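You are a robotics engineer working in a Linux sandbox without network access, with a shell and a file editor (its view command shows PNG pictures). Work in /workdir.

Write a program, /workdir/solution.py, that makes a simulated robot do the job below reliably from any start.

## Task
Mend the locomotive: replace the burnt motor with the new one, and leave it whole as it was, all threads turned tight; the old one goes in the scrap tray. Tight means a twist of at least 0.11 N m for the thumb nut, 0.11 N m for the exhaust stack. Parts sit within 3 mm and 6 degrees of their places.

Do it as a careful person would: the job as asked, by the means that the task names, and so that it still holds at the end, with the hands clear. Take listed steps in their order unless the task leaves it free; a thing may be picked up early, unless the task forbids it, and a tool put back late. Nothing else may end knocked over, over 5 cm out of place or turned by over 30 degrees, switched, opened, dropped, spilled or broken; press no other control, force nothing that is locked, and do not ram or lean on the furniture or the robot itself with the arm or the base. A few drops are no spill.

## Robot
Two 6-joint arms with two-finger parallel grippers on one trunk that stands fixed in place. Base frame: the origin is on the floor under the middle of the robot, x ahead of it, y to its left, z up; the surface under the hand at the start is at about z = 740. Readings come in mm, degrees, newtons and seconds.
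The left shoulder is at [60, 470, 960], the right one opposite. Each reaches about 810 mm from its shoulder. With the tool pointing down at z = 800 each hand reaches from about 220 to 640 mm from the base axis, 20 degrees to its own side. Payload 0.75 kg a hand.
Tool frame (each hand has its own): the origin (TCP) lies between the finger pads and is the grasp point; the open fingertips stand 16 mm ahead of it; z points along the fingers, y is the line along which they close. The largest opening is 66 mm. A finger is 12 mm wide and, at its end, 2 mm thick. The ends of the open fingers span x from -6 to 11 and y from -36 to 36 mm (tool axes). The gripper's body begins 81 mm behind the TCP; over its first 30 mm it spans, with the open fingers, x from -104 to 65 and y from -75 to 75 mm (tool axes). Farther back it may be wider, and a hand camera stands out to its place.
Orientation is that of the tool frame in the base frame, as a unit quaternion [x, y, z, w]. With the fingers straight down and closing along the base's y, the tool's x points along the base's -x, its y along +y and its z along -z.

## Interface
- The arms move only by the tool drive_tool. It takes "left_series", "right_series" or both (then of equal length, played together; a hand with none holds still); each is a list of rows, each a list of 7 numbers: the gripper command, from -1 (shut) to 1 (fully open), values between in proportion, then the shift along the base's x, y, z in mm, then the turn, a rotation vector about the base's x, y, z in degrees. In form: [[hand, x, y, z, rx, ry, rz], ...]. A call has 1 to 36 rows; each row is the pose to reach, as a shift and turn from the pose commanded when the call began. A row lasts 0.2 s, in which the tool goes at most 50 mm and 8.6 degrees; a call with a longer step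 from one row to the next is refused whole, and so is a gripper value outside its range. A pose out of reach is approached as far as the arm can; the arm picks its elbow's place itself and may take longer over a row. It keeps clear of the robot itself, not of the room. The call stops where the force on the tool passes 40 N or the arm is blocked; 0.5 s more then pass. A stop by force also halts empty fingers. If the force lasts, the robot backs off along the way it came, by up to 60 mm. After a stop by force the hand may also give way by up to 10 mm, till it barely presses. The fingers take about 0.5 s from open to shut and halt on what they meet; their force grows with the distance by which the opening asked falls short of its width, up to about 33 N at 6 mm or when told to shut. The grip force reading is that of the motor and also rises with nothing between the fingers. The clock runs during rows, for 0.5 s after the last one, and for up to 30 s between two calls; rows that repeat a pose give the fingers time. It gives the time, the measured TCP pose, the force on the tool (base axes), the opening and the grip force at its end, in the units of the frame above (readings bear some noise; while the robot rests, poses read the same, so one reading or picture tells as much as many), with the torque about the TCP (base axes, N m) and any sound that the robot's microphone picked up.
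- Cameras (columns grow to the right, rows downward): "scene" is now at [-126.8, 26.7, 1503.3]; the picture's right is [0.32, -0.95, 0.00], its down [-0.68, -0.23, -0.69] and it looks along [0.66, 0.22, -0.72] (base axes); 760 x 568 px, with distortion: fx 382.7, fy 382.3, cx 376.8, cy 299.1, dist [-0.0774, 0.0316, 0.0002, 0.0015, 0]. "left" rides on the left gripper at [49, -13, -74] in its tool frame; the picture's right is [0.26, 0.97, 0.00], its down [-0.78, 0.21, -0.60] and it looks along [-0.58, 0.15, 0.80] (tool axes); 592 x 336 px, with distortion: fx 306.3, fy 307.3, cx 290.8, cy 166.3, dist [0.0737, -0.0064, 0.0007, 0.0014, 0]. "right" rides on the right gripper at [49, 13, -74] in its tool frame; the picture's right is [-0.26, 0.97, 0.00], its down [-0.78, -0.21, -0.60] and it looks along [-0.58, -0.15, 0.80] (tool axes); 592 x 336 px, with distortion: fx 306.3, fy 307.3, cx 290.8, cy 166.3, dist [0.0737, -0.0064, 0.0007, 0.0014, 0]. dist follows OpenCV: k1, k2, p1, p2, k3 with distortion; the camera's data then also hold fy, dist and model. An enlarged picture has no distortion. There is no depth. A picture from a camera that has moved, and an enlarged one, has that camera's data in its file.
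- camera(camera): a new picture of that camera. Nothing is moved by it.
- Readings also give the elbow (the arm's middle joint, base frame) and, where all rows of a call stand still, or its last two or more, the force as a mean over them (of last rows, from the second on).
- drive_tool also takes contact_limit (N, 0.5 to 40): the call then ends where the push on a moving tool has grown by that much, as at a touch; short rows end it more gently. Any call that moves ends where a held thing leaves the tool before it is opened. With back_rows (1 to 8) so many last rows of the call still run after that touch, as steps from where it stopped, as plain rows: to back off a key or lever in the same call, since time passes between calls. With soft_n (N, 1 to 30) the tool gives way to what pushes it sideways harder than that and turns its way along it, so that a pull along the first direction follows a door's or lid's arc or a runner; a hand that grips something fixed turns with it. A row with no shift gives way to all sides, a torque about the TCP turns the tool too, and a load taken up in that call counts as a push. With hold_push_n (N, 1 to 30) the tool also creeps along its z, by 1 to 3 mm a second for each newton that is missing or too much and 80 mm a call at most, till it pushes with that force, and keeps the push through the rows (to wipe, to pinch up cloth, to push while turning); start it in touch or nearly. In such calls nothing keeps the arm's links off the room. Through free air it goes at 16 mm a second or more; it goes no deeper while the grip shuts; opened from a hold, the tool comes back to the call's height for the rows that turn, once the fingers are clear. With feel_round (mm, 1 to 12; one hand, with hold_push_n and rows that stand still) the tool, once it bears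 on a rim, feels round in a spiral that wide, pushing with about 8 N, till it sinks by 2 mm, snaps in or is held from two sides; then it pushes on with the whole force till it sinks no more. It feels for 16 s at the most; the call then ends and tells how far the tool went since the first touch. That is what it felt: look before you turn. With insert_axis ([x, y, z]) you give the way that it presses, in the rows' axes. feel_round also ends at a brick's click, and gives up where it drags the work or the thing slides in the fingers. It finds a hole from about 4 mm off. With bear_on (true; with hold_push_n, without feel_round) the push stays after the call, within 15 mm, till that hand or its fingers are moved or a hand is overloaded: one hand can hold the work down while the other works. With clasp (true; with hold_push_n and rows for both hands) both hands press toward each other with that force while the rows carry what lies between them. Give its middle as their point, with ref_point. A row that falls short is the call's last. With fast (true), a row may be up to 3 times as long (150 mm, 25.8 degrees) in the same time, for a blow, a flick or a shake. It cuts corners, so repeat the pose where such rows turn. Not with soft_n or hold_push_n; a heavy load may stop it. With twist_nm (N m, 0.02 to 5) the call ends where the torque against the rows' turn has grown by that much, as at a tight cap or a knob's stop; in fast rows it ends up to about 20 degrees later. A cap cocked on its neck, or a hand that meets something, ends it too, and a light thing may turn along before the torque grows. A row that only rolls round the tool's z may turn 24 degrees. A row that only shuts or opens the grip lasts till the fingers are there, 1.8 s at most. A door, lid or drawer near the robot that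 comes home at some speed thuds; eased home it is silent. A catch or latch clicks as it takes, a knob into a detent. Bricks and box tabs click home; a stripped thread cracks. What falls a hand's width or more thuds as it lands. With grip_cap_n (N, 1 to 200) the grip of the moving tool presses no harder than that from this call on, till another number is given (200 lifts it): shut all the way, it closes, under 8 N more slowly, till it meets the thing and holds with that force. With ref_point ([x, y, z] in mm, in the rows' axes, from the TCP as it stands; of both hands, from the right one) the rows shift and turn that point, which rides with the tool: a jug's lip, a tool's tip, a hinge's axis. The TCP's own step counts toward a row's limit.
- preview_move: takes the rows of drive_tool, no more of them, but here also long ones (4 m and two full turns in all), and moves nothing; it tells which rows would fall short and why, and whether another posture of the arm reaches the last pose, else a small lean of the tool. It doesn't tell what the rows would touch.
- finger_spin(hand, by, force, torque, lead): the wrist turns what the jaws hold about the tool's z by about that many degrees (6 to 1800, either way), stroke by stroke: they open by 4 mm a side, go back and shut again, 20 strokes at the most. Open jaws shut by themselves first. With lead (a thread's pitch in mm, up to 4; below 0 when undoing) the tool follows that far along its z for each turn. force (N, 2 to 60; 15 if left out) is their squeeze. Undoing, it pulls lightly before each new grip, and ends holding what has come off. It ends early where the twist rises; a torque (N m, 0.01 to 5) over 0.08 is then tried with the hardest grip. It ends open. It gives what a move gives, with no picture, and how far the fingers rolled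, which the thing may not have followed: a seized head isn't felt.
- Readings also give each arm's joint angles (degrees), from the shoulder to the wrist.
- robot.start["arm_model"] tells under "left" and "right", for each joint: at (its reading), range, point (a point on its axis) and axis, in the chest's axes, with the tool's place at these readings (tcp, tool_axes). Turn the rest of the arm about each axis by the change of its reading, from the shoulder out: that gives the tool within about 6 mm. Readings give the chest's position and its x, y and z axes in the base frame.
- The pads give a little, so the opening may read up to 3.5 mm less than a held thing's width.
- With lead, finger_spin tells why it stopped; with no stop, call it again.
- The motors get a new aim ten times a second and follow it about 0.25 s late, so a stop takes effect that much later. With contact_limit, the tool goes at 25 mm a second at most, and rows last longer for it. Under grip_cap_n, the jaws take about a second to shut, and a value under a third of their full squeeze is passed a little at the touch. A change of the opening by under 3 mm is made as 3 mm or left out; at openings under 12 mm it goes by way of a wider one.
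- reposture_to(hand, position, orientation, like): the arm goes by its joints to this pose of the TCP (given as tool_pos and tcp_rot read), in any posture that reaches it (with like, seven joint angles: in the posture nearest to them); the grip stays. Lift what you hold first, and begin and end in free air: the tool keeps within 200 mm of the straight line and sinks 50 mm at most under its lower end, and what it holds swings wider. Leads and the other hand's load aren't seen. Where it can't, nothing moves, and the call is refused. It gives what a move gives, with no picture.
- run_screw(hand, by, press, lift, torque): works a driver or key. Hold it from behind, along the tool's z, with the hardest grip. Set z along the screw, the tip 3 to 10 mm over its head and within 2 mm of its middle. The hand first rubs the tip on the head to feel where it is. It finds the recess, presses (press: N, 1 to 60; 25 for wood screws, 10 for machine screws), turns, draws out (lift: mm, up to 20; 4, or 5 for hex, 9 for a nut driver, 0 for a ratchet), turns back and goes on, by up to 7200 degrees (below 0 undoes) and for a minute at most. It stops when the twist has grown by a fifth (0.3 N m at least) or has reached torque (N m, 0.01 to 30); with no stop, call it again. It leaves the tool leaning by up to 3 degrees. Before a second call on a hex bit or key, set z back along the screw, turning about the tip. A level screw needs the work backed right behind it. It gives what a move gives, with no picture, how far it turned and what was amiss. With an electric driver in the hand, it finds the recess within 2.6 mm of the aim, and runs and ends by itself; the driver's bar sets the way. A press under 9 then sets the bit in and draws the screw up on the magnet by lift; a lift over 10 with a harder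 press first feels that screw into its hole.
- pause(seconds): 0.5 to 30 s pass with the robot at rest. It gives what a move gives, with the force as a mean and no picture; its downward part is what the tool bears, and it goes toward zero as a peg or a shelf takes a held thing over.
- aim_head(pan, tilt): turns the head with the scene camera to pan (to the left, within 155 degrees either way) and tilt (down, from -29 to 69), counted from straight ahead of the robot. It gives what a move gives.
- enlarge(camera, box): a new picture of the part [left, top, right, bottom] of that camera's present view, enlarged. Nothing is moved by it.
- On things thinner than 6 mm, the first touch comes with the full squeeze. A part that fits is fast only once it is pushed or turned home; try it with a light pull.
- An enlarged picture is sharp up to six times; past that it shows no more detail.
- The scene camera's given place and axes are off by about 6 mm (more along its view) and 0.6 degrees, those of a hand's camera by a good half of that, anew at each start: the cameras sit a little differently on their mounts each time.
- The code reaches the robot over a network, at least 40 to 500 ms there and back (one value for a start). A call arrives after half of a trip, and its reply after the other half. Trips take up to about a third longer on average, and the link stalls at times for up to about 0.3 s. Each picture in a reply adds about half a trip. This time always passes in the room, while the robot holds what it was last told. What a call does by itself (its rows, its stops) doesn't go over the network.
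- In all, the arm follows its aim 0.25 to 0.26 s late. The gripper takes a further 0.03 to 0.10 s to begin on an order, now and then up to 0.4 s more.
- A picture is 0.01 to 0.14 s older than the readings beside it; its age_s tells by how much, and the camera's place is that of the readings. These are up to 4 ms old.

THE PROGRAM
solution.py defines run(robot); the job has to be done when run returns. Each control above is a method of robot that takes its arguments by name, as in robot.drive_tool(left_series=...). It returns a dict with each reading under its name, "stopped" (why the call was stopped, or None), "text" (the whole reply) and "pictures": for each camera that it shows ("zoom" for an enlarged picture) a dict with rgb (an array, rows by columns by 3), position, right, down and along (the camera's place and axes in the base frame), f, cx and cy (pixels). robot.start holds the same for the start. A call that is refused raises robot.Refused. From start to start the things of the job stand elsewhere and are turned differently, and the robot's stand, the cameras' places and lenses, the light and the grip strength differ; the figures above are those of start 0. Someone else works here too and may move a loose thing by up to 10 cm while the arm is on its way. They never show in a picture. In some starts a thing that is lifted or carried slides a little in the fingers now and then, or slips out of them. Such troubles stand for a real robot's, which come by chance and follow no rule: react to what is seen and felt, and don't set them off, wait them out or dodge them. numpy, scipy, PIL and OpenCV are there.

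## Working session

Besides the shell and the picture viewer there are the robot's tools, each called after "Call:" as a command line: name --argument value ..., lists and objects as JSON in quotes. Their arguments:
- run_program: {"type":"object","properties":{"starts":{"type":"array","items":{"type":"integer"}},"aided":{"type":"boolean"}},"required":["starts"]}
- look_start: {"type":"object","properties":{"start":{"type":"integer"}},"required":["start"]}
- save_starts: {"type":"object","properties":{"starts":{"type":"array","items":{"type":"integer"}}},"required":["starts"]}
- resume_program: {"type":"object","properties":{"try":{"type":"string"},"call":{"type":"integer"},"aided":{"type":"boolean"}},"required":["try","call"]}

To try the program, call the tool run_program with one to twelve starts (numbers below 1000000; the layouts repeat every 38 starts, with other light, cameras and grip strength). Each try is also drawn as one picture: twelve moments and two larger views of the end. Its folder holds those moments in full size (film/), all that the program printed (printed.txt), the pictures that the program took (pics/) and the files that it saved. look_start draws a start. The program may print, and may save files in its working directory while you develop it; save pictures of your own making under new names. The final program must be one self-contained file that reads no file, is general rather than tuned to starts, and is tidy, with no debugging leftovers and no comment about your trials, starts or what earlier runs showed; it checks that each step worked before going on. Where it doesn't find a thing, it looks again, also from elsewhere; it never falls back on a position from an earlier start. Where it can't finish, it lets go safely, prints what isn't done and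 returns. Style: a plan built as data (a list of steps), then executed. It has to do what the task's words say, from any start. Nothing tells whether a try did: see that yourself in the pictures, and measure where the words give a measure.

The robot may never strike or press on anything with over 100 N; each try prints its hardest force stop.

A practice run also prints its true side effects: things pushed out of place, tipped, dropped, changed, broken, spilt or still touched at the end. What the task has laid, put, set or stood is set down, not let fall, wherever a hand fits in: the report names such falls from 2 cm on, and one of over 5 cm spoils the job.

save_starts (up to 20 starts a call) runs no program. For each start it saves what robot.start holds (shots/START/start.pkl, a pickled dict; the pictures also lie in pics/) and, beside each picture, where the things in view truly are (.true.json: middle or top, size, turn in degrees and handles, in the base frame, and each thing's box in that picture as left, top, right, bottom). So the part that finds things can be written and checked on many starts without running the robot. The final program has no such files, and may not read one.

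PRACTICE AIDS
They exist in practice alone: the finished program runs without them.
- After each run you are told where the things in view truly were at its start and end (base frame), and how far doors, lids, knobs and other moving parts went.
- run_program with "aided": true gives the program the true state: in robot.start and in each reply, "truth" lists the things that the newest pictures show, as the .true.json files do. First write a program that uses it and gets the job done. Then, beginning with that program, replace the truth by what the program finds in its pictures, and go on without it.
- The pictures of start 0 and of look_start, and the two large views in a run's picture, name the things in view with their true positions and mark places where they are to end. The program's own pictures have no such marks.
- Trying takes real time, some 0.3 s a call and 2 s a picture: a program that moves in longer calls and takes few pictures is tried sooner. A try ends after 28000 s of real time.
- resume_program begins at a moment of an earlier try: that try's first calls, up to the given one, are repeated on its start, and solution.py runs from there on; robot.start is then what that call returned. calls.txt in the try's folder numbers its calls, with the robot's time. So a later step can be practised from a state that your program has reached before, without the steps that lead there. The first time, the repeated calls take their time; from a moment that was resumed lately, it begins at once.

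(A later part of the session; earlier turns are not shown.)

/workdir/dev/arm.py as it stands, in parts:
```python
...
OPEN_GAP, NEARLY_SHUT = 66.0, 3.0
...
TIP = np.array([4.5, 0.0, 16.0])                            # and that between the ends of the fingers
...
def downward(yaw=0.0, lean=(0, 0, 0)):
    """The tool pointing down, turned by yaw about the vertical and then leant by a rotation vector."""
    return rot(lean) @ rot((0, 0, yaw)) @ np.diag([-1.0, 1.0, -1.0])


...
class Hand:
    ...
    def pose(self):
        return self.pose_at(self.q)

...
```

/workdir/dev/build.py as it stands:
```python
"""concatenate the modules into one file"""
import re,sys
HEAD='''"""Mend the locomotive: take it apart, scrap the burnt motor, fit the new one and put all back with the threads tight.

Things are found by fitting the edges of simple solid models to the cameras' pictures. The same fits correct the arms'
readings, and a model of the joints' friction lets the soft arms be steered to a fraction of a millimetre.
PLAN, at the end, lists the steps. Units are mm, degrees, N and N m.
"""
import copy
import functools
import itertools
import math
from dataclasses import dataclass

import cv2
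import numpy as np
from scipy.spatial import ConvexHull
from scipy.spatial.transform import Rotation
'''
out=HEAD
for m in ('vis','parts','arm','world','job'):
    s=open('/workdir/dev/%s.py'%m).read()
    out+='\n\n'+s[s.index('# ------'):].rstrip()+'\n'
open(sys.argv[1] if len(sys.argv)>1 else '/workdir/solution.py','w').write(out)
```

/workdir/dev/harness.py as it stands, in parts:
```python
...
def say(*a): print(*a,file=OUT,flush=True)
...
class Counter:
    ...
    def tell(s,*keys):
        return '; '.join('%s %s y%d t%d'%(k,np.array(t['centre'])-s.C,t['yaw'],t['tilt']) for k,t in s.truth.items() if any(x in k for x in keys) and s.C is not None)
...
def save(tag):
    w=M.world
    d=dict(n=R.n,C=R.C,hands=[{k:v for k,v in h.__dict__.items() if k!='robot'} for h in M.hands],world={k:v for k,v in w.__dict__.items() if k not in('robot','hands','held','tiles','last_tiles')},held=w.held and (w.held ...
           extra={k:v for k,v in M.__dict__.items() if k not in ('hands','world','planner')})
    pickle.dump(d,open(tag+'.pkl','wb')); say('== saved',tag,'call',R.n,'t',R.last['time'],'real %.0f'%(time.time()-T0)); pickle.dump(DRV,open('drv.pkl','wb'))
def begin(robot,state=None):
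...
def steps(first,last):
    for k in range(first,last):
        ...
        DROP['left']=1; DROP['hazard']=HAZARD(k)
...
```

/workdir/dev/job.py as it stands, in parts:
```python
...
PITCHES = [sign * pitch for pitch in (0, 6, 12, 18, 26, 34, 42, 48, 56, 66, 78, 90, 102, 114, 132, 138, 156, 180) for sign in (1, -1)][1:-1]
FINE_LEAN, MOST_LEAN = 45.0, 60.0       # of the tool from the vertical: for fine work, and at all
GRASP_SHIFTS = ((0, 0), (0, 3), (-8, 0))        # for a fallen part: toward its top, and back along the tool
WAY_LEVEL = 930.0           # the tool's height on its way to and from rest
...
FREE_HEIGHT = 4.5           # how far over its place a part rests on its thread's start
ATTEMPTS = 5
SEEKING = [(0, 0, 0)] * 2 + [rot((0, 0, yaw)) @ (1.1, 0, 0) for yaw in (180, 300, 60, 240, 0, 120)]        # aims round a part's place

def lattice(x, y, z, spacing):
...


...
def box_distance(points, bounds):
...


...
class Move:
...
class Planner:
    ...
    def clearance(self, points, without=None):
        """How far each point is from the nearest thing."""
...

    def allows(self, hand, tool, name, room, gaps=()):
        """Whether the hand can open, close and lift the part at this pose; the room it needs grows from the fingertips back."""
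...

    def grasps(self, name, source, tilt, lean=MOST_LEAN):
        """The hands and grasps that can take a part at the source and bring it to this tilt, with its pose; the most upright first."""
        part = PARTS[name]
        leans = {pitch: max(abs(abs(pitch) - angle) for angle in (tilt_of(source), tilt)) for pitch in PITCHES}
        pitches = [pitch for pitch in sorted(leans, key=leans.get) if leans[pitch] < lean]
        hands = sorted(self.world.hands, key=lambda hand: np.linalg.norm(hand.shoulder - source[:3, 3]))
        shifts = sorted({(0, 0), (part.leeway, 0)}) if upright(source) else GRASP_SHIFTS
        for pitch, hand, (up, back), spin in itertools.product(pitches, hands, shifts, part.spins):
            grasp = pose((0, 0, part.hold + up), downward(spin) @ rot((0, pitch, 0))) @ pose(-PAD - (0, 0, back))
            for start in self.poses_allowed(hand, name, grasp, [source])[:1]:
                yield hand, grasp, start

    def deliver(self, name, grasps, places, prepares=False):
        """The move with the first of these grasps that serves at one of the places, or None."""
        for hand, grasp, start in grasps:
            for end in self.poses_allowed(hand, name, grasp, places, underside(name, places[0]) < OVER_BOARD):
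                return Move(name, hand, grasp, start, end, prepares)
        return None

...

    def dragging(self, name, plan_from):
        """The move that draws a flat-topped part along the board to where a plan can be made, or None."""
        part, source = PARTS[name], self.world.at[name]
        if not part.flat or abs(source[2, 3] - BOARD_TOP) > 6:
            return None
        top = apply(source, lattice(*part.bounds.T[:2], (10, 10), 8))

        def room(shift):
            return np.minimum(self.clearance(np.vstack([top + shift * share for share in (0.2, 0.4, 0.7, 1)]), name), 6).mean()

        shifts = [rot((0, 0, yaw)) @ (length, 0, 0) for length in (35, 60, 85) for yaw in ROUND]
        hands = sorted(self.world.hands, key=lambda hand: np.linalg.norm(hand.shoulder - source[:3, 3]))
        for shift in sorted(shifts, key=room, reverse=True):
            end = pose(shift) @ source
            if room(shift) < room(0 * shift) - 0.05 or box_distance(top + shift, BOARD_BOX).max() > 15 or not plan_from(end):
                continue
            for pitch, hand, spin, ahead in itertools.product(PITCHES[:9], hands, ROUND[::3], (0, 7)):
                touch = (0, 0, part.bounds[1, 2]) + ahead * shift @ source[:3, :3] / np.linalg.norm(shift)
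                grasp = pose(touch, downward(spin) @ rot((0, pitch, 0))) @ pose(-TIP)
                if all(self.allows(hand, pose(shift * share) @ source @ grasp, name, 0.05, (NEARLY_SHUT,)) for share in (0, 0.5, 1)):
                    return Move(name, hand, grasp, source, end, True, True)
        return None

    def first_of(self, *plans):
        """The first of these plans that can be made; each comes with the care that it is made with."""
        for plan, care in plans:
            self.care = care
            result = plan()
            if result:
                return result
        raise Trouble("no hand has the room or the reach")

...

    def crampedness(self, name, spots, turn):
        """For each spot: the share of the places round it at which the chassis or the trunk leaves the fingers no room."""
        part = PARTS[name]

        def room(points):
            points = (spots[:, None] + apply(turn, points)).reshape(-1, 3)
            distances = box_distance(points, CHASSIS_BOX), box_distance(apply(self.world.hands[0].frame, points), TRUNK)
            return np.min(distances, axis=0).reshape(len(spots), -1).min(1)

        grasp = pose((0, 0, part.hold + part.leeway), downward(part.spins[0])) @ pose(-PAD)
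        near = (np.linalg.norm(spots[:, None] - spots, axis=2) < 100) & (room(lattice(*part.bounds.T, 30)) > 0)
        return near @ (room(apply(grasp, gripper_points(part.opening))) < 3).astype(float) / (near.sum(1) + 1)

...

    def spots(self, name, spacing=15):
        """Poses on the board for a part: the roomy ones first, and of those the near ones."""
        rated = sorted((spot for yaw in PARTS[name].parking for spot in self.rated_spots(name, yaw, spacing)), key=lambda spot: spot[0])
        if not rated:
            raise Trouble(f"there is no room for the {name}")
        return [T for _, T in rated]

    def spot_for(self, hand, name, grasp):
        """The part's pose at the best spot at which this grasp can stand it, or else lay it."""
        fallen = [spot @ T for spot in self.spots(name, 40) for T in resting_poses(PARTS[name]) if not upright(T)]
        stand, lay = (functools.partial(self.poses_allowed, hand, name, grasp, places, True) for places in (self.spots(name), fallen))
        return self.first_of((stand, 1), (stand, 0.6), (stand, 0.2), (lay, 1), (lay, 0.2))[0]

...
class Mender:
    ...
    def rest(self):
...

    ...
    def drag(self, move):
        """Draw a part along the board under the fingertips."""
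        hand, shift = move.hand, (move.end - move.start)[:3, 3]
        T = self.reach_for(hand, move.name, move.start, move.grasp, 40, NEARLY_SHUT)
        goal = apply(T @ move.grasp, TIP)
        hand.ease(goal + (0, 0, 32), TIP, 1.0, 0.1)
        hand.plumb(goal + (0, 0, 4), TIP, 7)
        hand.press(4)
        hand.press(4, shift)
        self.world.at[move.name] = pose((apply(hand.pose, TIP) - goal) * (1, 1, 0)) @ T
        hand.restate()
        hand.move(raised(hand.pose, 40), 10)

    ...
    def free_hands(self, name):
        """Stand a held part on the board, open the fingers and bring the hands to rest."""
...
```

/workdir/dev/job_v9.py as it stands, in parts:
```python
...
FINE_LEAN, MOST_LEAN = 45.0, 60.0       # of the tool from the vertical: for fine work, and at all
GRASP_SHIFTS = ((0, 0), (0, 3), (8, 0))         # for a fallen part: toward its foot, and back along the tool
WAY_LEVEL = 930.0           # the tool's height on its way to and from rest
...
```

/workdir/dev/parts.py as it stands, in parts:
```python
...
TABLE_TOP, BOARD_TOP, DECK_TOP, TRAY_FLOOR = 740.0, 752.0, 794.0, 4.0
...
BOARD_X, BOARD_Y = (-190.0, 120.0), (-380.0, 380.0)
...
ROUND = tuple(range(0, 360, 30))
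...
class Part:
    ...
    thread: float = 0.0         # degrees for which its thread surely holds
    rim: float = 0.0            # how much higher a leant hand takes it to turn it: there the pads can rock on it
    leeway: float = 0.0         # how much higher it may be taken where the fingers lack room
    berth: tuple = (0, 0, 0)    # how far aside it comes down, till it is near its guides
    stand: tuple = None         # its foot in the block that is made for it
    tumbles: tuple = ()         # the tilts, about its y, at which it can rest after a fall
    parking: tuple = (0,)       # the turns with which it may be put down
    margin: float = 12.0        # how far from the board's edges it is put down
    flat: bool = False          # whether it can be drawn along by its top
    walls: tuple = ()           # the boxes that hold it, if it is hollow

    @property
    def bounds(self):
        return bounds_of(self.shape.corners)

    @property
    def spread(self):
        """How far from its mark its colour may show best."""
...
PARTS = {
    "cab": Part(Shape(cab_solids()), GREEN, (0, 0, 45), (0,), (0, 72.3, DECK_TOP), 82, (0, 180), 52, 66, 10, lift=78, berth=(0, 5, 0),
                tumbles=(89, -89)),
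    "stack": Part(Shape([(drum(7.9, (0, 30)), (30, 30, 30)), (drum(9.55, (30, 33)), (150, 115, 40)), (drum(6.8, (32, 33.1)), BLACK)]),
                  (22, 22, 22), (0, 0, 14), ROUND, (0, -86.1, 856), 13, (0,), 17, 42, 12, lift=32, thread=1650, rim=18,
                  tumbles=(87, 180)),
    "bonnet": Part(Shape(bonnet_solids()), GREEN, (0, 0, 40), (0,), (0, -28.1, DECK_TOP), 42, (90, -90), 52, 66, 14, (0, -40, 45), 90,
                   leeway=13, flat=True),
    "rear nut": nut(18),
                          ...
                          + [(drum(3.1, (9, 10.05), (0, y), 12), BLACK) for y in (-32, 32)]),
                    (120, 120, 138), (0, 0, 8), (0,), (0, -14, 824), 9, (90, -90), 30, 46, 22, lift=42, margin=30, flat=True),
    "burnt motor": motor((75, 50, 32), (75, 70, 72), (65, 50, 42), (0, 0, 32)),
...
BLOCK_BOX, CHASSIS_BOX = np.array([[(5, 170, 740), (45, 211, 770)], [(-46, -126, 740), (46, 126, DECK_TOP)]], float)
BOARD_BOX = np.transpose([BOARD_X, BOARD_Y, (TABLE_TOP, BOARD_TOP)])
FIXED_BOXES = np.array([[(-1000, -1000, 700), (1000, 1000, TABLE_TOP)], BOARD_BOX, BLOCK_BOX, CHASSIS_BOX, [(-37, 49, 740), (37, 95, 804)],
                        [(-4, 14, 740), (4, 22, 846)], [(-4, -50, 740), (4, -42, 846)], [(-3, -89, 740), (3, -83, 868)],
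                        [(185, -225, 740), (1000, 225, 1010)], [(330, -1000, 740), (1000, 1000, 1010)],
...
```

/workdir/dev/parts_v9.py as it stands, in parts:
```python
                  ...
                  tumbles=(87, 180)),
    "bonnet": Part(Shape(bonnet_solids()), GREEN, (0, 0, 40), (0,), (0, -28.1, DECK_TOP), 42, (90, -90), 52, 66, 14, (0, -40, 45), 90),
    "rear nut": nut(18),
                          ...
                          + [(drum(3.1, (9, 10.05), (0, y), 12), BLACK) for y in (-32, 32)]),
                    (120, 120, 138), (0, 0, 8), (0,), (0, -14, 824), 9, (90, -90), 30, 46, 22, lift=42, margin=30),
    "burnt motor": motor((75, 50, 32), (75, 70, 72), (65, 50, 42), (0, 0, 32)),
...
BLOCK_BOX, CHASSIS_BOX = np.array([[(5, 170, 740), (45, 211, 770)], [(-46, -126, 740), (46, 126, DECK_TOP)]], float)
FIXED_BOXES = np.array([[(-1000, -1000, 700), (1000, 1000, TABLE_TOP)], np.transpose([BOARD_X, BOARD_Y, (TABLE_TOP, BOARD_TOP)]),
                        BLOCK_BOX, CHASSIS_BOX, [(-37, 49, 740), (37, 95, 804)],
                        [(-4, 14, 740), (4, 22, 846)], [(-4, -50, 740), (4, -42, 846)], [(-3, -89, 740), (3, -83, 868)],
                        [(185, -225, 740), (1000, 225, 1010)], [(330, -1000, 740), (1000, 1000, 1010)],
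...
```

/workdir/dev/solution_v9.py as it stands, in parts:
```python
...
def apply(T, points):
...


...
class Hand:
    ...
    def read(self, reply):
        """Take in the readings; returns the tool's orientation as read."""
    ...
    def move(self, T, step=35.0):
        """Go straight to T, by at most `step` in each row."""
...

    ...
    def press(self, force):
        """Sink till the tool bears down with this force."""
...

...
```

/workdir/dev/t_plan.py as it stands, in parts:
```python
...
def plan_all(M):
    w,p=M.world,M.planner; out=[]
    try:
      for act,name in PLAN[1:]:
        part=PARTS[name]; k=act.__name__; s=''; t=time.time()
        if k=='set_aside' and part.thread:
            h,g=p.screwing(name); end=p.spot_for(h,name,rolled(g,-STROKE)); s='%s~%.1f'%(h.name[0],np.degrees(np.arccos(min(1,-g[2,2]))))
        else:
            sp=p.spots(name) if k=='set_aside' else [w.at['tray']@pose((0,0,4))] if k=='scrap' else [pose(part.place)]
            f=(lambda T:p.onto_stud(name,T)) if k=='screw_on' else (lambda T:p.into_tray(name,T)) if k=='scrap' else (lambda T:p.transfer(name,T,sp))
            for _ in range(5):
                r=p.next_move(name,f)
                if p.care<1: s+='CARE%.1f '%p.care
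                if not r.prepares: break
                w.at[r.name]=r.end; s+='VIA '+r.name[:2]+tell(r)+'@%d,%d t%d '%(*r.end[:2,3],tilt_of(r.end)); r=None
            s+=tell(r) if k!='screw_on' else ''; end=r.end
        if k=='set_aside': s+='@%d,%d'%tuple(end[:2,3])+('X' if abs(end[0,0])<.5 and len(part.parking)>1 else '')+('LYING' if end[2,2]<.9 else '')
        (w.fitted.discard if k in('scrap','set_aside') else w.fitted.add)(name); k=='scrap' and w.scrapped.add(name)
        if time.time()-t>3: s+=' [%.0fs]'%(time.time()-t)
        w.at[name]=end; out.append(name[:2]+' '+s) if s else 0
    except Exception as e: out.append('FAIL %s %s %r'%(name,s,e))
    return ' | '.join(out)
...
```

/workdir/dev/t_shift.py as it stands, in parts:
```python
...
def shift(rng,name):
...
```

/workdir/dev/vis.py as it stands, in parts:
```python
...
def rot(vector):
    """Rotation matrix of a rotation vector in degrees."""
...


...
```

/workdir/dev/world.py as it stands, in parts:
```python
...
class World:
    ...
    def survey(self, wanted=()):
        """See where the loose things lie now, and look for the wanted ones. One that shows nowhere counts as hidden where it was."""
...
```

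```bash
cd /workdir; cat >> dev/harness.py <<'EOF'
def test_drag(name,shift,ahead=0,force=None):
    w,p=M.world,M.planner; part=PARTS[name]; source=w.at[name]; shift=np.array([*shift,0.]); before=R.tell(name)
    hands=sorted(w.hands,key=lambda h:np.linalg.norm(h.shoulder-source[:3,3]))
    for pitch,hand,spin in itertools.product(PITCHES[:9],hands,ROUND[::3]):
        touch=(0,0,part.bounds[1,2])+ahead*shift@source[:3,:3]/np.linalg.norm(shift)
        grasp=pose(touch,downward(spin)@rot((0,pitch,0)))@pose(-TIP)
        if all(p.allows(hand,pose(shift*s)@source@grasp,name,0.05,(NEARLY_SHUT,)) for s in (0,.5,1)): break
    else: return say('   TEST no grasp',name,shift)
    try: M.drag(Move(name,hand,grasp,source,pose(shift)@source,True,True))
    except Trouble as e: say('   TEST trouble',e); M.free_hands(name)
    guess=w.at[name][:3,3] if name in w.at else None
    M.rest(); w.survey([name]); say('   TEST drag',name,shift,'ahead',ahead,hand.name,pitch,spin,'| was',before,'| now',R.tell(name),'| guessed',guess,'seen',w.at[name][:3,3] if name in w.at else None)
EOF
cat > solution.py <<'EOF'
import sys; sys.path.insert(0,'/workdir/dev')
from harness import *
import harness as H
@guarded
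def run(robot):
    J.ATTEMPTS=3
    R,M=begin(robot); steps(0,7)
    at=M.world.at['ballast'][:2,3]
    test_drag('ballast',np.array([66*np.sign(at[0]),np.clip(at[1],-75,75)])-at)
    steps(7,10)
    test_drag('bonnet',(-25,0),-10)
    test_drag('bonnet',(17,30))
    test_drag('bonnet',(25,0))
    save('end')
EOF
```

```text
(no output)
```

Call:
run_program --starts '[35,18]' --aided true

```text
start 35: the program ran to its end; ended at 1183 s after 765 calls; force stops 0; side effects: none; picture: runs/065_start35/film.png
truly, at the start (base frame, mm): new motor middle [450.0, 329.0, 774.0], turned -137.0 degrees; engine bonnet middle [385.0, 27.0, 825.0], turned -90.0 degrees; locomotive cab middle [385.0, 123.0, 846.0], turned -90.0 degrees; exhaust stack middle [385.0, -31.0, 872.0], turned -90.0 degrees; scrap tray top [435.0, -235.0, 756.0], turned 90.0 degrees; locomotive chassis middle [385.0, 55.0, 814.0], turned -90.0 degrees; scrap tray middle [435.0, -235.0, 763.0], turned -90.0 degrees; locomotive project board middle [350.0, 55.0, 760.0], turned -90.0 degrees; locomotive leaflet middle [639.0, 52.0, 873.0], turned -93.0 degrees
truly, at the end (base frame, mm): new motor middle [385.0, 40.0, 801.0], turned -167.0 degrees; ballast weight middle [385.0, 39.0, 829.0], turned -90.0 degrees; engine bonnet middle [306.0, -25.0, 783.0], turned -91.0 degrees; locomotive cab middle [291.0, 318.0, 804.0], turned -90.0 degrees; thumb nut middle [290.0, 144.0, 758.0], turned 83.0 degrees; thumb nut middle [289.0, 84.0, 758.0], turned -172.0 degrees; exhaust stack middle [290.0, -152.0, 768.0], turned -142.0 degrees; burnt motor middle [432.0, -233.0, 778.0], turned 30.0 degrees; scrap tray top [435.0, -235.0, 756.0], turned 90.0 degrees; duster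 middle [480.0, 613.0, 757.0], its own corners [[500.0, 625.0, 741.0], [548.0, 683.0, 741.0], [475.0, 665.0, 743.0], [454.0, 510.0, 742.0]], 33% lying open; green t-shirt middle [551.0, -547.0, 776.0], its own corners (two of the hem, then the upper outer ends) [[631.0, -550.0, 743.0], [556.0, -569.0, 741.0], [533.0, -447.0, 741.0], [611.0, -618.0, 743.0]], the middle of its top edge [458.0, -493.0, 742.0], 17% lying open; scrap tray middle [435.0, -235.0, 763.0], turned -90.0 degrees

start 18: the program ran to its end; ended at 1475 s after 879 calls; force stops 0; side effects: none; picture: runs/065_start18/film.png
truly, at the start (base frame, mm): new motor middle [477.0, 183.0, 774.0], turned 17.0 degrees; engine bonnet middle [435.0, -73.0, 825.0], turned -90.0 degrees; locomotive cab middle [435.0, 23.0, 846.0], turned -90.0 degrees; exhaust stack middle [435.0, -131.0, 872.0], turned -90.0 degrees; scrap tray top [485.0, -335.0, 756.0], turned 90.0 degrees; locomotive chassis middle [435.0, -45.0, 814.0], turned -90.0 degrees; locomotive project board middle [400.0, -45.0, 760.0], turned -90.0 degrees; locomotive leaflet middle [690.0, -41.0, 873.0], turned -92.0 degrees; scrap tray middle [485.0, -335.0, 763.0], turned -90.0 degrees
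truly, at the end (base frame, mm): new motor middle [435.0, -60.0, 801.0], turned -165.0 degrees; ballast weight middle [436.0, -59.0, 829.0], turned -90.0 degrees; engine bonnet middle [327.0, -307.0, 783.0], turned -90.0 degrees; locomotive cab middle [296.0, 234.0, 804.0], turned -88.0 degrees; thumb nut middle [311.0, -31.0, 758.0], turned 111.0 degrees; thumb nut middle [311.0, 31.0, 758.0], turned 56.0 degrees; exhaust stack middle [297.0, -138.0, 768.0], turned -28.0 degrees; burnt motor middle [490.0, -334.0, 778.0], turned -120.0 degrees; scrap tray top [485.0, -335.0, 756.0], turned 90.0 degrees; duster middle [530.0, 513.0, 757.0], its own corners [[550.0, 525.0, 741.0], [598.0, 583.0, 741.0], [525.0, 565.0, 743.0], [504.0, 410.0, 742.0]], 33% lying open; scrap tray middle [485.0, -335.0, 763.0], turned -90.0 degrees; green t-shirt middle [601.0, -647.0, 776.0], its own corners (two of the hem, then the upper outer ends) [[681.0, -650.0, 743.0], [606.0, -669.0, 741.0], [583.0, -547.0, 741.0], [661.0, -718.0, 743.0]], the middle of its top edge [508.0, -593.0, 742.0], 17% lying open
```

```bash
cd /workdir; for s in 35 18; do echo == $s; grep -E "TEST|!!|STOP|SOUND|DRAG|PREPARES|Trace|Error" runs/065_start$s/out.txt | cut -c1-420; done; grep -A14 "saved s6" runs/065_start35/out.txt | cut -c1-330
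```

```text
== 35
   TEST drag ballast [ -7.5 -69.9   0. ] ahead 0 left 0 90 | was ballast weight [ 73. 144. 757.] y-91 t0 | now ballast weight [ 73.  98. 757.] y-89 t0 | guessed [ 68.6  84.3 750.2] seen [ 74.4  98.9 750.2]
   plan ballast PREPARES care 1 left pitch 0 J6 [127, 123] stretch [510, 507] from [ 74.8  99.  750.2] t0 to [ 92.3 129.3 750.2] t0 lean [0. 0.] [0. 0.]
   plan ballast PREPARES care 1 left pitch 0 J6 [125, 122] stretch [511, 492] from [ 86.7 113.3 750.1] t0 to [ 86.7 148.3 750.1] t0 lean [ 0. -0.] [ 0. -0.]
   plan ballast PREPARES care 1 left pitch 0 J6 [123, 119] stretch [501, 483] from [ 86.9 132.2 749.4] t0 to [ 86.9 167.2 749.4] t0 lean [ 0. -0.] [ 0. -0.]
   TEST drag bonnet [-25.   0.   0.] ahead -10 right 0 0 | was bonnet [ -95. -104.  783.] y-90 t0 | now bonnet [-111. -105.  783.] y-91 t0 | guessed [-110.  -106.1  752.5] seen [-111.  -104.   752.4]
   TEST drag bonnet [17. 30.  0.] ahead 0 right 0 0 | was bonnet [-111. -105.  783.] y-91 t0 | now bonnet [-97. -80. 783.] y-91 t0 | guessed [-95.7 -78.8 752.5] seen [-96.9 -79.9 752.5]
   TEST drag bonnet [25.  0.  0.] ahead 0 right 0 0 | was bonnet [-97. -80. 783.] y-91 t0 | now bonnet [-79. -80. 783.] y-91 t0 | guessed [-77.8 -81.3 752.3] seen [-78.2 -79.7 752.3]
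== 18
   TEST drag ballast [30.9  0.   0. ] ahead 0 right 12 180 | was ballast weight [-97. -59. 757.] y-90 t0 | now ballast weight [-79. -55. 757.] y-92 t0 | guessed [-69.1 -49.8 751.6] seen [-78.5 -54.  751.6]
   plan ballast PREPARES care 1 right pitch 0 J6 [-126, -134] stretch [466, 403] from [-78.6 -54.  751.6] t0 to [ -78.6 -139.   751.6] t0 lean [-0.  0.] [-0.  0.]
   plan ballast PREPARES care 1 right pitch 0 J6 [-130, -125] stretch [433, 445] from [ -75.2 -102.9  752. ] t0 to [-92.7 -72.6 752. ] t0 lean [0. 0.] [0. 0.]
   plan ballast PREPARES care 1 right pitch 0 J6 [-129, -125] stretch [438, 450] from [-77.4 -90.6 751.3] t0 to [-94.9 -60.3 751.3] t0 lean [0.2 0. ] [0.2 0. ]
   plan ballast PREPARES care 1 right pitch 0 J6 [-36, -32] stretch [456, 470] from [-79.2 -76.3 751. ] t0 to [-96.7 -46.  751. ] t0 lean [0.3 0.1] [0.3 0.1]
   plan ballast PREPARES care 1 right pitch 0 J6 [-35, -43] stretch [463, 400] from [-85.7 -59.  751.6] t0 to [ -85.7 -144.   751.6] t0 lean [0.3 0.1] [0.3 0.1]
   plan ballast PREPARES care 1 right pitch 0 J6 [-41, -42] stretch [421, 387] from [ -82.2 -110.   752. ] t0 to [ -99.7 -140.3  752. ] t0 lean [ 0. -0.] [ 0. -0.]
   TEST drag bonnet [-25.   0.   0.] ahead -10 right 0 0 | was bonnet [-131. -283.  783.] y-90 t0 | now bonnet [-146. -284.  783.] y-90 t0 | guessed [-148.3 -282.2  752.5] seen [-146.5 -283.5  752.5]
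   TEST drag bonnet [17. 30.  0.] ahead 0 right 0 0 | was bonnet [-146. -284.  783.] y-90 t0 | now bonnet [-129. -262.  783.] y-90 t0 | guessed [-131.9 -257.2  752.7] seen [-129.4 -262.   752.7]
   TEST drag bonnet [25.  0.  0.] ahead 0 right 0 0 | was bonnet [-129. -262.  783.] y-90 t0 | now bonnet [-108. -262.  783.] y-90 t0 | guessed [-110.8 -260.7  752.7] seen [-108.7 -261.6  752.6]
== saved s6 call 504 t 787.4 real 1075
   508 sight_loose/sight ballast x [-0.4  0.7 -1.8  0.  -0.   0.1] s0.58 n52
   508 sight_loose/sight ballast x [-0.5 -0.3 -2.5 -0.  -0.   0.1] s0.60 n54
   515 press (4,) {} foot [ 72.9 146.5 769. ] F [-1.5, 1.1, 8.4] | 
   516 press (4, array([ -7.5, -69.9,   0. ])) {} foot [ 68.6  85.3 769.1] F [-6.9, 8.7, 6.1] | 
   524 survey/confirm ballast x [ 5.8 14.6  0.  -0.   0.   0.8] s0.47 n85
   TEST drag ballast [ -7.5 -69.9   0. ] ahead 0 left 0 90 | was ballast weight [ 73. 144. 757.] y-91 t0 | now ballast weight [ 73.  98. 757.] y-89 t0 | guessed [ 68.6  84.3 750.2] seen [ 74.4  98.9 750.2]
STEP 7 scrap burnt motor
   plan burnt motor  care 1 right pitch 12 J6 [146, 5] stretch [568, 486] from [  0. -14. 779.] t0 to [  50.3 -290.1  756. ] t0 lean [ 0. 12.] [-10.4  -6. ]
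   527 take_bearings/sight_loco loco x [ 1.1 -0.3 -0.5 -0.2  0.3  0.3] s0.64 n887
   535 shut gap 22.6 pad [  0.2 -14.1 811. ] tilt [ 0.7 12.4]
   543 sight_held/sight burnt motor x [ 0.3  0.2 -0.9  0.5 -0.7  0. ] s0.53 n163
   543 sight_held/sight burnt motor x [ 0.4  0.2 -1.2  0.5 -0.7  0.1] s0.54 n163
   543 sight_loose/sight tray x [ 2.  -0.3  1.2 -0.  -0.  -0.2] s0.89 n100
   543 sight_loose/sight tray x [ 2.  -0.3  1.2 -0.1 -0.  -0.2] s0.89 n100
```

```bash
cd /workdir/dev; cp solution_v9.py ../solution.py; cp job.py job_v10c.py; python - <<'EOF'
s=open('job.py').read(); old=open('job_v9.py').read()
def rep(a,b,cnt=1):
    global s
    assert s.count(a)==cnt,(a,s.count(a)); s=s.replace(a,b)
# parking and grasp shifts as in v9
s=s[:s.index('    def crampedness')]+old[old.index('    def spots('):old.index('    def spot_for')]+s[s.index('    def spot_for'):]
s=s[:s.index('    def grasps(')]+old[old.index('    def grasps('):old.index('    def deliver')]+s[s.index('    def deliver'):]
rep('GRASP_SHIFTS = ((0, 0), (0, 3), (-8, 0))        # for a fallen part: toward its top, and back along the tool','GRASP_SHIFTS = ((0, 0), (0, 3), (8, 0))         # for a fallen part: toward its foot, and back along the tool')
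rep('''ATTEMPTS = 5
''','''FOLLOWING = 0.6             # the share of the fingertips' way that a dragged part goes
ATTEMPTS = 5
''')
a=s.index('    def dragging('); b=s.index('    def first_of(')
s=s[:a]+'''    def dragging(self, name, plan_from):
        """The shortest move that draws a flat-topped part along the board to where a plan can be made, or None."""
        part, source = PARTS[name], self.world.at[name]
        if not part.flat or abs(source[2, 3] - BOARD_TOP) > 6:
            return None
        outline_points = apply(source, lattice(*part.bounds.T[:2], (10, 10), 8))
        hands = sorted(self.world.hands, key=lambda hand: np.linalg.norm(hand.shoulder - source[:3, 3]))

        def room(way):
            passed = np.vstack([outline_points + way * share for share in (0.2, 0.4, 0.6, 0.8)])
            return np.minimum(self.clearance(passed, name), 6).mean()

        for length, yaw in itertools.product((25, 35, 50, 70, 95), ROUND):
            heading = rot((0, 0, yaw))[:, 0]
            way, end = length * heading, pose(FOLLOWING * length * heading) @ source
            on_board = box_distance(outline_points + 0.8 * way, BOARD_BOX).max() < 15
            if not on_board or room(way) < room(0 * way) - 0.05 or not plan_from(end):
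                continue
            for pitch, hand, spin, ahead in itertools.product(PITCHES[:9], hands, ROUND[::3], (0, 7)):
                touch = (0, 0, part.bounds[1, 2]) + ahead * heading @ source[:3, :3]
                grasp = pose(touch, downward(spin) @ rot((0, pitch, 0))) @ pose(-TIP)
                if all(self.allows(hand, pose(way * share) @ source @ grasp, name, 0.05, (NEARLY_SHUT,)) for share in (0, 0.5, 1)):
                    return Move(name, hand, grasp, source, end, prepares=True, drags=True)
        return None

'''.replace('outline_points','body')+s[b:]
rep('''        hand.press(4, shift)
        self.world.at[move.name] = pose((apply(hand.pose, TIP) - goal) * (1, 1, 0)) @ T
''','''        hand.press(4, shift / FOLLOWING)
        self.world.at[move.name] = pose(shift) @ T
''')
open('job.py','w').write(s)
s=open('parts_v9.py').read()
rep('''    walls: tuple = () ''','''    flat: bool = False          # whether it can be drawn along by its top
    walls: tuple = () ''')
rep("(0, -40, 45), 90),","(0, -40, 45), 90,\n                   flat=True),")
rep("lift=42, margin=30),","lift=42, margin=30, flat=True),")
rep('''FIXED_BOXES = np.array([[(-1000, -1000, 700), (1000, 1000, TABLE_TOP)], np.transpose([BOARD_X, BOARD_Y, (TABLE_TOP, BOARD_TOP)]),
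                        BLOCK_BOX, CHASSIS_BOX, [(-37, 49, 740), (37, 95, 804)],
''','''BOARD_BOX = np.transpose([BOARD_X, BOARD_Y, (TABLE_TOP, BOARD_TOP)])
FIXED_BOXES = np.array([[(-1000, -1000, 700), (1000, 1000, TABLE_TOP)], BOARD_BOX, BLOCK_BOX, CHASSIS_BOX, [(-37, 49, 740), (37, 95, 804)],
''')
open('parts.py','w').write(s)
s=open('t_plan.py').read()
rep("+('X' if abs(end[0,0])<.5 and len(part.parking)>1 else '')","")
open('t_plan.py','w').write(s)
EOF
for m in parts arm job; do diff ${m}_v9.py $m.py; done
export OMP_NUM_THREADS=1; N=bonnet,ballast; time (timeout 100 python t_shift.py 0 50 $N > /tmp/a.txt &  timeout 100 python t_shift.py 100 50 $N > /tmp/b.txt; wait); cat /tmp/a.txt /tmp/b.txt > /tmp/v10d.txt; wc -l /tmp/v10d.txt; grep -E "FAIL|DRAG|HIT" /tmp/v10d.txt | cut -c1-260
```

```text
111a112
>     flat: bool = False          # whether it can be drawn along by its top
141c142,143
<     "bonnet": Part(Shape(bonnet_solids()), GREEN, (0, 0, 40), (0,), (0, -28.1, DECK_TOP), 42, (90, -90), 52, 66, 14, (0, -40, 45), 90),
---
>     "bonnet": Part(Shape(bonnet_solids()), GREEN, (0, 0, 40), (0,), (0, -28.1, DECK_TOP), 42, (90, -90), 52, 66, 14, (0, -40, 45), 90,
>                    flat=True),
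146c148
<                     (120, 120, 138), (0, 0, 8), (0,), (0, -14, 824), 9, (90, -90), 30, 46, 22, lift=42, margin=30),
---
>                     (120, 120, 138), (0, 0, 8), (0,), (0, -14, 824), 9, (90, -90), 30, 46, 22, lift=42, margin=30, flat=True),
156,157c158,159
< FIXED_BOXES = np.array([[(-1000, -1000, 700), (1000, 1000, TABLE_TOP)], np.transpose([BOARD_X, BOARD_Y, (TABLE_TOP, BOARD_TOP)]),
<                         BLOCK_BOX, CHASSIS_BOX, [(-37, 49, 740), (37, 95, 804)],
---
> BOARD_BOX = np.transpose([BOARD_X, BOARD_Y, (TABLE_TOP, BOARD_TOP)])
> FIXED_BOXES = np.array([[(-1000, -1000, 700), (1000, 1000, TABLE_TOP)], BOARD_BOX, BLOCK_BOX, CHASSIS_BOX, [(-37, 49, 740), (37, 95, 804)],
10c10
< OPEN_GAP = 66.0
---
> OPEN_GAP, NEARLY_SHUT = 66.0, 3.0
12a13
> TIP = np.array([4.5, 0.0, 16.0])                            # and that between the ends of the fingers
336,338c337,341
<     def press(self, force):
<         """Sink till the tool bears down with this force."""
<         return self.drive([np.zeros(6)] * 6, self.slack, hold_push_n=force, insert_axis=[0, 0, -1])
---
>     def press(self, force, shift=(0, 0, 0)):
>         """Sink till the tool bears down with this force, and keep that up over a level shift."""
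>         count = max(6, math.ceil(np.linalg.norm(shift) / 3))
>         way = np.r_[self.frame[:3, :3] @ shift, 0, 0, 0]
>         return self.drive([way * (k + 1) / count for k in range(count)], self.slack, hold_push_n=force, insert_axis=[0, 0, -1])
18a19
> FOLLOWING = 0.6             # the share of the fingertips' way that a dragged part goes
59a61
>     drags: bool = False         # whether the part is drawn along the board, not lifted
77c79
<     def allows(self, hand, tool, name, room):
---
>     def allows(self, hand, tool, name, room, gaps=()):
88c90
<         points = gripper_points(part.opening, part.width - 2)
---
>         points = gripper_points(*gaps or (part.opening, part.width - 2))
168a171,195
>     def dragging(self, name, plan_from):
>         """The shortest move that draws a flat-topped part along the board to where a plan can be made, or None."""
>         part, source = PARTS[name], self.world.at[name]
>         if not part.flat or abs(source[2, 3] - BOARD_TOP) > 6:
>             return None
>         body = apply(source, lattice(*part.bounds.T[:2], (10, 10), 8))
>         hands = sorted(self.world.hands, key=lambda hand: np.linalg.norm(hand.shoulder - source[:3, 3]))
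> 
>         def room(way):
>             passed = np.vstack([body + way * share for share in (0.2, 0.4, 0.6, 0.8)])
>             return np.minimum(self.clearance(passed, name), 6).mean()
> 
>         for length, yaw in itertools.product((25, 35, 50, 70, 95), ROUND):
>             heading = rot((0, 0, yaw))[:, 0]
>             way, end = length * heading, pose(FOLLOWING * length * heading) @ source
>             on_board = box_distance(body + 0.8 * way, BOARD_BOX).max() < 15
>             if not on_board or room(way) < room(0 * way) - 0.05 or not plan_from(end):
>                 continue
>             for pitch, hand, spin, ahead in itertools.product(PITCHES[:9], hands, ROUND[::3], (0, 7)):
>                 touch = (0, 0, part.bounds[1, 2]) + ahead * heading @ source[:3, :3]
>                 grasp = pose(touch, downward(spin) @ rot((0, pitch, 0))) @ pose(-TIP)
>                 if all(self.allows(hand, pose(way * share) @ source @ grasp, name, 0.05, (NEARLY_SHUT,)) for share in (0, 0.5, 1)):
>                     return Move(name, hand, grasp, source, end, prepares=True, drags=True)
>         return None
> 
181,182c208,210
<         stopover, clearing = functools.partial(self.stopover, name, plan_from), functools.partial(self.clearing, name)
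<         return self.first_of((direct, 1), (stopover, 1), (direct, 0.6), (stopover, 0.6), (clearing, 1), (direct, 0.2), (stopover, 0.2))
---
>         stopover, dragging = (functools.partial(plan, name, plan_from) for plan in (self.stopover, self.dragging))
>         return self.first_of((direct, 1), (stopover, 1), (direct, 0.6), (stopover, 0.6), (dragging, 1),
>                              (functools.partial(self.clearing, name), 1), (direct, 0.2), (stopover, 0.2), (dragging, 0.2))
298,303c326,330
<     def take(self, hand, name, T, grasp):
<         """Close the fingers on a part that is at T."""
<         part, world = PARTS[name], self.world
<         over = apply(T, part.shape.corners)[:, 2].max() - apply(T @ grasp, PAD)[2] + 26
<         if abs(hand.gap - part.opening) > 3:
<             hand.set_gap(part.opening)
---
>     def reach_for(self, hand, name, T, grasp, over, gap):
>         """Hold the hand this far over its grasp of a part that should be at T; returns the part's pose as seen from there."""
>         world = self.world
>         if abs(hand.gap - gap) > 3:
>             hand.set_gap(gap)
315c342,348
<         goal = apply(T @ grasp, PAD)
---
>         return T
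> 
>     def take(self, hand, name, T, grasp):
>         """Close the fingers on a part that is at T."""
>         part = PARTS[name]
>         over = apply(T, part.shape.corners)[:, 2].max() - apply(T @ grasp, PAD)[2] + 26
>         goal = apply(self.reach_for(hand, name, T, grasp, over, part.opening) @ grasp, PAD)
322a356,368
>     def drag(self, move):
>         """Draw a part along the board under the fingertips."""
>         hand, shift = move.hand, (move.end - move.start)[:3, 3]
>         T = self.reach_for(hand, move.name, move.start, move.grasp, 40, NEARLY_SHUT)
>         goal = apply(T @ move.grasp, TIP)
>         hand.ease(goal + (0, 0, 32), TIP, 1.0, 0.1)
>         hand.plumb(goal + (0, 0, 4), TIP, 7)
>         hand.press(4)
>         hand.press(4, shift / FOLLOWING)
>         self.world.at[move.name] = pose(shift) @ T
>         hand.restate()
>         hand.move(raised(hand.pose, 40), 10)
> 
346c392
<         for _ in range(5):
---
>         for _ in range(7):
348,352c394,401
<             self.take(move.hand, move.name, move.start, move.grasp)
<             self.pick_up(move.hand, move.name)
<             if not move.prepares:
<                 return move.end
<             self.set_down(move.end)
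---
>             if move.drags:
>                 self.drag(move)
>             else:
>                 self.take(move.hand, move.name, move.start, move.grasp)
>                 self.pick_up(move.hand, move.name)
>                 if not move.prepares:
>                     return move.end
>                 self.set_down(move.end)
488c537
<         peak = 0.0
---
>         torques = []
491,493c540,543
<             torque = hand.torque - running
<             peak = max(peak, torque)
<             if peak > TIGHT or (peak > ENOUGH and torque < peak - 0.08) or (step > 5 and peak < 0.5 * RESISTING):
---
>             torques.append(hand.torque - running)
>             peak = max(torques)
>             slipping = peak > ENOUGH and step > 3 and max(torques[-2:]) < peak - 0.06
>             if peak > TIGHT or slipping or (step > 5 and peak < 0.5 * RESISTING):
100 /tmp/v10d.txt
ok   4 27 [385. -45.] 3s ['SHIFTED ballast -42,-249>-140,-256', 'via re r+0(0,-26) t0>0 c1.0', 'DRAG 36,-21 ba r+0(-136,-145) t0>0 c1.0']
ok   8 27 [385. -45.] 1s ['SHIFTED bonnet -92,-103>-144,-61', 'DRAG 42,0 bo r+0(62,57) t0>0 c1.0']
ok   10 29 [485. 105.] 1s ['SHIFTED ballast 75,146>76,57', 'DRAG 15,25 ba l+6(117,114) t0>0 c1.0']
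ok   13 34 [485. -95.] 1s ['SHIFTED ballast -101,-132>-104,-87', 'DRAG 10,18 ba r+0(-137,-136) t0>0 c1.0']
ok   14 5 [385. -45.] 2s ['SHIFTED ballast -42,-249>-124,-274', 'via re r+0(0,-26) t0>0 c1.0', 'DRAG 15,0 ba r+0(-52,-54) t0>0 c1.0']
ok   19 22 [385.  55.] 2s ['SHIFTED bonnet -92,-103>-149,-117', 'DRAG 42,0 bo r+0(66,61) t0>0 c1.0']
ok   24 14 [385. -95.] 1s ['SHIFTED bonnet -92,59>-126,34', 'DRAG 15,0 bo r+0(63,61) t0>0 c1.0']
ok   25 19 [385.  55.] 1s ['SHIFTED bonnet -92,-103>-120,-73', 'DRAG 15,0 bo r+0(65,63) t0>0 c1.0']
ok   28 25 [435.   5.] 2s ['SHIFTED ballast -145,88>-80,31', 'DRAG -20,36 ba l+0(55,55) t0>0 c1.0']
ok   31 20 [485. -45.] 1s ['SHIFTED ballast -101,-44>-86,-95', 'DRAG -7,-12 ba r+0(-45,-45) t0>0 c1.0']
ok   37 6 [435.   5.] 2s ['SHIFTED ballast -115,88>-68,108', 'DRAG -42,0 ba l+0(-40,-36) t0>0 c1.0']
ok   40 21 [385. -45.] 1s ['SHIFTED ballast -42,-249>-48,-295', 'DRAG 15,0 ba r+0(24,23) t0>0 c1.0']
ok   42 3 [485. -45.] 1s ['SHIFTED ballast -42,-205>-57,-248', 'DRAG 15,0 ba r+0(25,24) t0>0 c1.0']
ok   46 19 [385.  55.] 1s ['SHIFTED ballast 75,146>86,76', 'DRAG 12,7 ba l+0(-140,-141) t0>0 c1.0']
ok   49 1 [435.  55.] 1s ['SHIFTED bonnet -136,44>-81,112', 'DRAG 0,15 bo l+0(45,43) t0>0 c1.0']
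ok   102 16 [385.  55.] 1s ['SHIFTED bonnet -92,-103>-116,-25', 'DRAG 15,0 bo l+0(64,62) t0>0 c1.0']
ok   104 26 [385. 105.] 1s ['SHIFTED ballast 75,146>77,62', 'DRAG 15,0 ba l+0(126,125) t0>0 c1.0']
ok   105 10 [385. -45.] 2s ['SHIFTED ballast -42,-249>-116,-268', 'via re r+0(0,-26) t0>0 c1.0', 'DRAG 15,0 ba r+0(35,33) t0>0 c1.0']
ok   106 20 [485. -45.] 1s ['SHIFTED ballast -101,-44>-67,2', 'DRAG -25,-15 ba r-6(-43,-42) t0>0 c1.0']
ok   107 4 [435. -45.] 1s ['SHIFTED ballast -101,-58>-170,-48', 'DRAG 10,18 ba r+0(-28,-28) t0>0 c1.0']
ok   110 22 [385.  55.] 1s ['SHIFTED ballast 75,146>71,190', 'DRAG 15,0 ba l+0(118,118) t0>0 c1.0']
ok   113 10 [385. -45.] 2s ['SHIFTED bonnet -92,-103>-144,-146', 'via st r+0(42,-1) t0>0 c1.0', 'DRAG 42,0 bo r+0(56,50) t0>0 c1.0']
ok   114 6 [435.   5.] 1s ['SHIFTED ballast -115,88>-74,139', 'DRAG -36,-21 ba l-6(141,146) t0>0 c1.0']
ok   116 8 [385. -95.] 1s ['SHIFTED bonnet -92,59>-140,25', 'DRAG 30,0 bo r+0(64,61) t0>0 c1.0']
ok   118 14 [385. -95.] 3s ['SHIFTED ballast -101,-88>-69,-119', 'via ca r+0(34,22) t0>0 c1.0', 'DRAG -21,0 ba r+6(-124,-121) t0>0 c1.0']
ok   121 10 [385. -45.] 1s ['SHIFTED ballast -42,-249>-24,-313', 'DRAG -7,12 ba r+0(19,22) t0>0 c1.0']
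ok   124 33 [485. -45.] 1s ['SHIFTED ballast -42,-205>-20,-301', 'DRAG -12,7 ba r+0(16,18) t0>0 c1.0']
ok   126 11 [385.  55.] 2s ['SHIFTED bonnet -92,-103>-143,-96', 'DRAG 42,0 bo r+0(66,61) t0>0 c1.0']
ok   127 19 [385.  55.] 1s ['SHIFTED bonnet -92,-103>-78,-46', 'DRAG -7,12 bo l+0(61,61) t0>0 c1.0']
ok   129 21 [385. -45.] 1s ['SHIFTED bonnet -92,-103>-83,-9', 'DRAG -7,12 bo r+0(59,60) t0>0 c1.0']
ok   130 27 [385. -45.] 1s ['SHIFTED bonnet -92,-103>-132,-92', 'DRAG 21,0 bo r+0(59,56) t0>0 c1.0']
ok   134 29 [485. 105.] 1s ['SHIFTED ballast 75,146>86,89', 'DRAG 7,12 ba l+0(117,116) t0>0 c1.0']
ok   135 18 [435. -45.] 1s ['SHIFTED ballast -101,-58>-77,-18', 'DRAG -12,7 ba r+0(-35,-33) t0>0 c1.0']
ok   137 18 [435. -45.] 1s ['SHIFTED ballast -101,-58>-174,-47', 'DRAG 15,25 ba r+0(-27,-27) t0>0 c1.0']
ok   139 16 [385.  55.] 1s ['SHIFTED bonnet -92,-103>-135,-125', 'DRAG 25,15 bo r+0(64,61) t0>0 c1.0']
ok   141 14 [385. -95.] 3s ['SHIFTED ballast -101,-88>-151,-125', 'via ca r+0(34,22) t0>0 c1.0', 'DRAG 42,0 ba r+0(-123,-130) t0>0 c0.2']
ok   143 35 [385.  55.] 2s ['SHIFTED bonnet -92,-103>-139,-171', 'via st r+6(46,8) t0>0 c1.0', 'DRAG 42,0 bo r+0(61,56) t0>0 c1.0']
ok   148 3 [485. -45.] 1s ['SHIFTED ballast -42,-205>-72,-260', 'DRAG 21,0 ba r+0(24,23) t0>0 c1.0']
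real	1m15.810s
user	2m19.377s
sys	0m0.404s
```

```bash
cd /workdir/dev; sed -i 's/itertools.product((25, 35, 50, 70, 95), ROUND)/itertools.product((30, 40, 55, 75, 95), ROUND)/' job.py; export OMP_NUM_THREADS=1; time (timeout 200 python t_dry.py 0 1 2 3 4 5 6 8 9 > /tmp/a.txt &  timeout 200 python t_dry.py 11 22 23 26 29 34 35 18 > /tmp/b.txt; wait); cat /tmp/a.txt /tmp/b.txt | sed 's/{.*}//' | cut -c1-260; cd ..; python dev/build.py; awk 'length>140' solution.py; python -c "import solution; print(len(solution.PLAN))"; grep -n -i -E "open\(|pickle|truth|sys\.|import " solution.py; for m in vis parts arm world job; do cp dev/$m.py dev/${m}_v10.py; done; cp solution.py dev/solution_v10.py
```

```text
0 None [435. 105.] 7s  ['via bu l+26(106,145) t0>0 c1.0']
1 None [435.  55.] 7s  ['swivel front nut to 26 lean 5.1']
2 None [435. -95.] 7s  []
3 None [485. -45.] 6s  ['swivel rear nut to 27 lean 9.1']
4 None [435. -45.] 10s  ['via ne l+102(114,-78) t90>90 c1.0', 'via ne l-48(62,-115) t90>0 c1.0', 'swivel rear nut to 25 lean 2.4']
5 None [385. -45.] 7s  []
6 None [435.   5.] 6s  ['swivel rear nut to 25 lean 2.8']
8 None [385. -95.] 8s  []
9 None [385.   5.] 7s  []
11 None [385.  55.] 6s  []
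22 None [385.  55.] 6s  []
23 None [435. -95.] 13s  ['via ne l+90(-145,-92) t90>90 c1.0', 'via ne l-56(50,-136) t90>0 c1.0']
26 None [385. 105.] 8s  []
29 None [485. 105.] 7s  ['via bu l+26(107,144) t0>0 c1.0', 'swivel front nut to 26 lean 4.6']
34 None [485. -95.] 12s  ['via ne l+12(-139,14) t0>0 c1.0', 'swivel rear nut to 25 lean 1.9']
35 None [385.  55.] 7s  []
18 None [435. -45.] 7s  ['swivel rear nut to 25 lean 2.3']
15
7:import copy
8:import functools
9:import itertools
10:import math
11:from dataclasses import dataclass
13:import cv2
14:import numpy as np
15:from scipy.spatial import ConvexHull
16:from scipy.spatial.transform import Rotation
real	1m6.228s
user	2m10.495s
sys	0m0.295s
```

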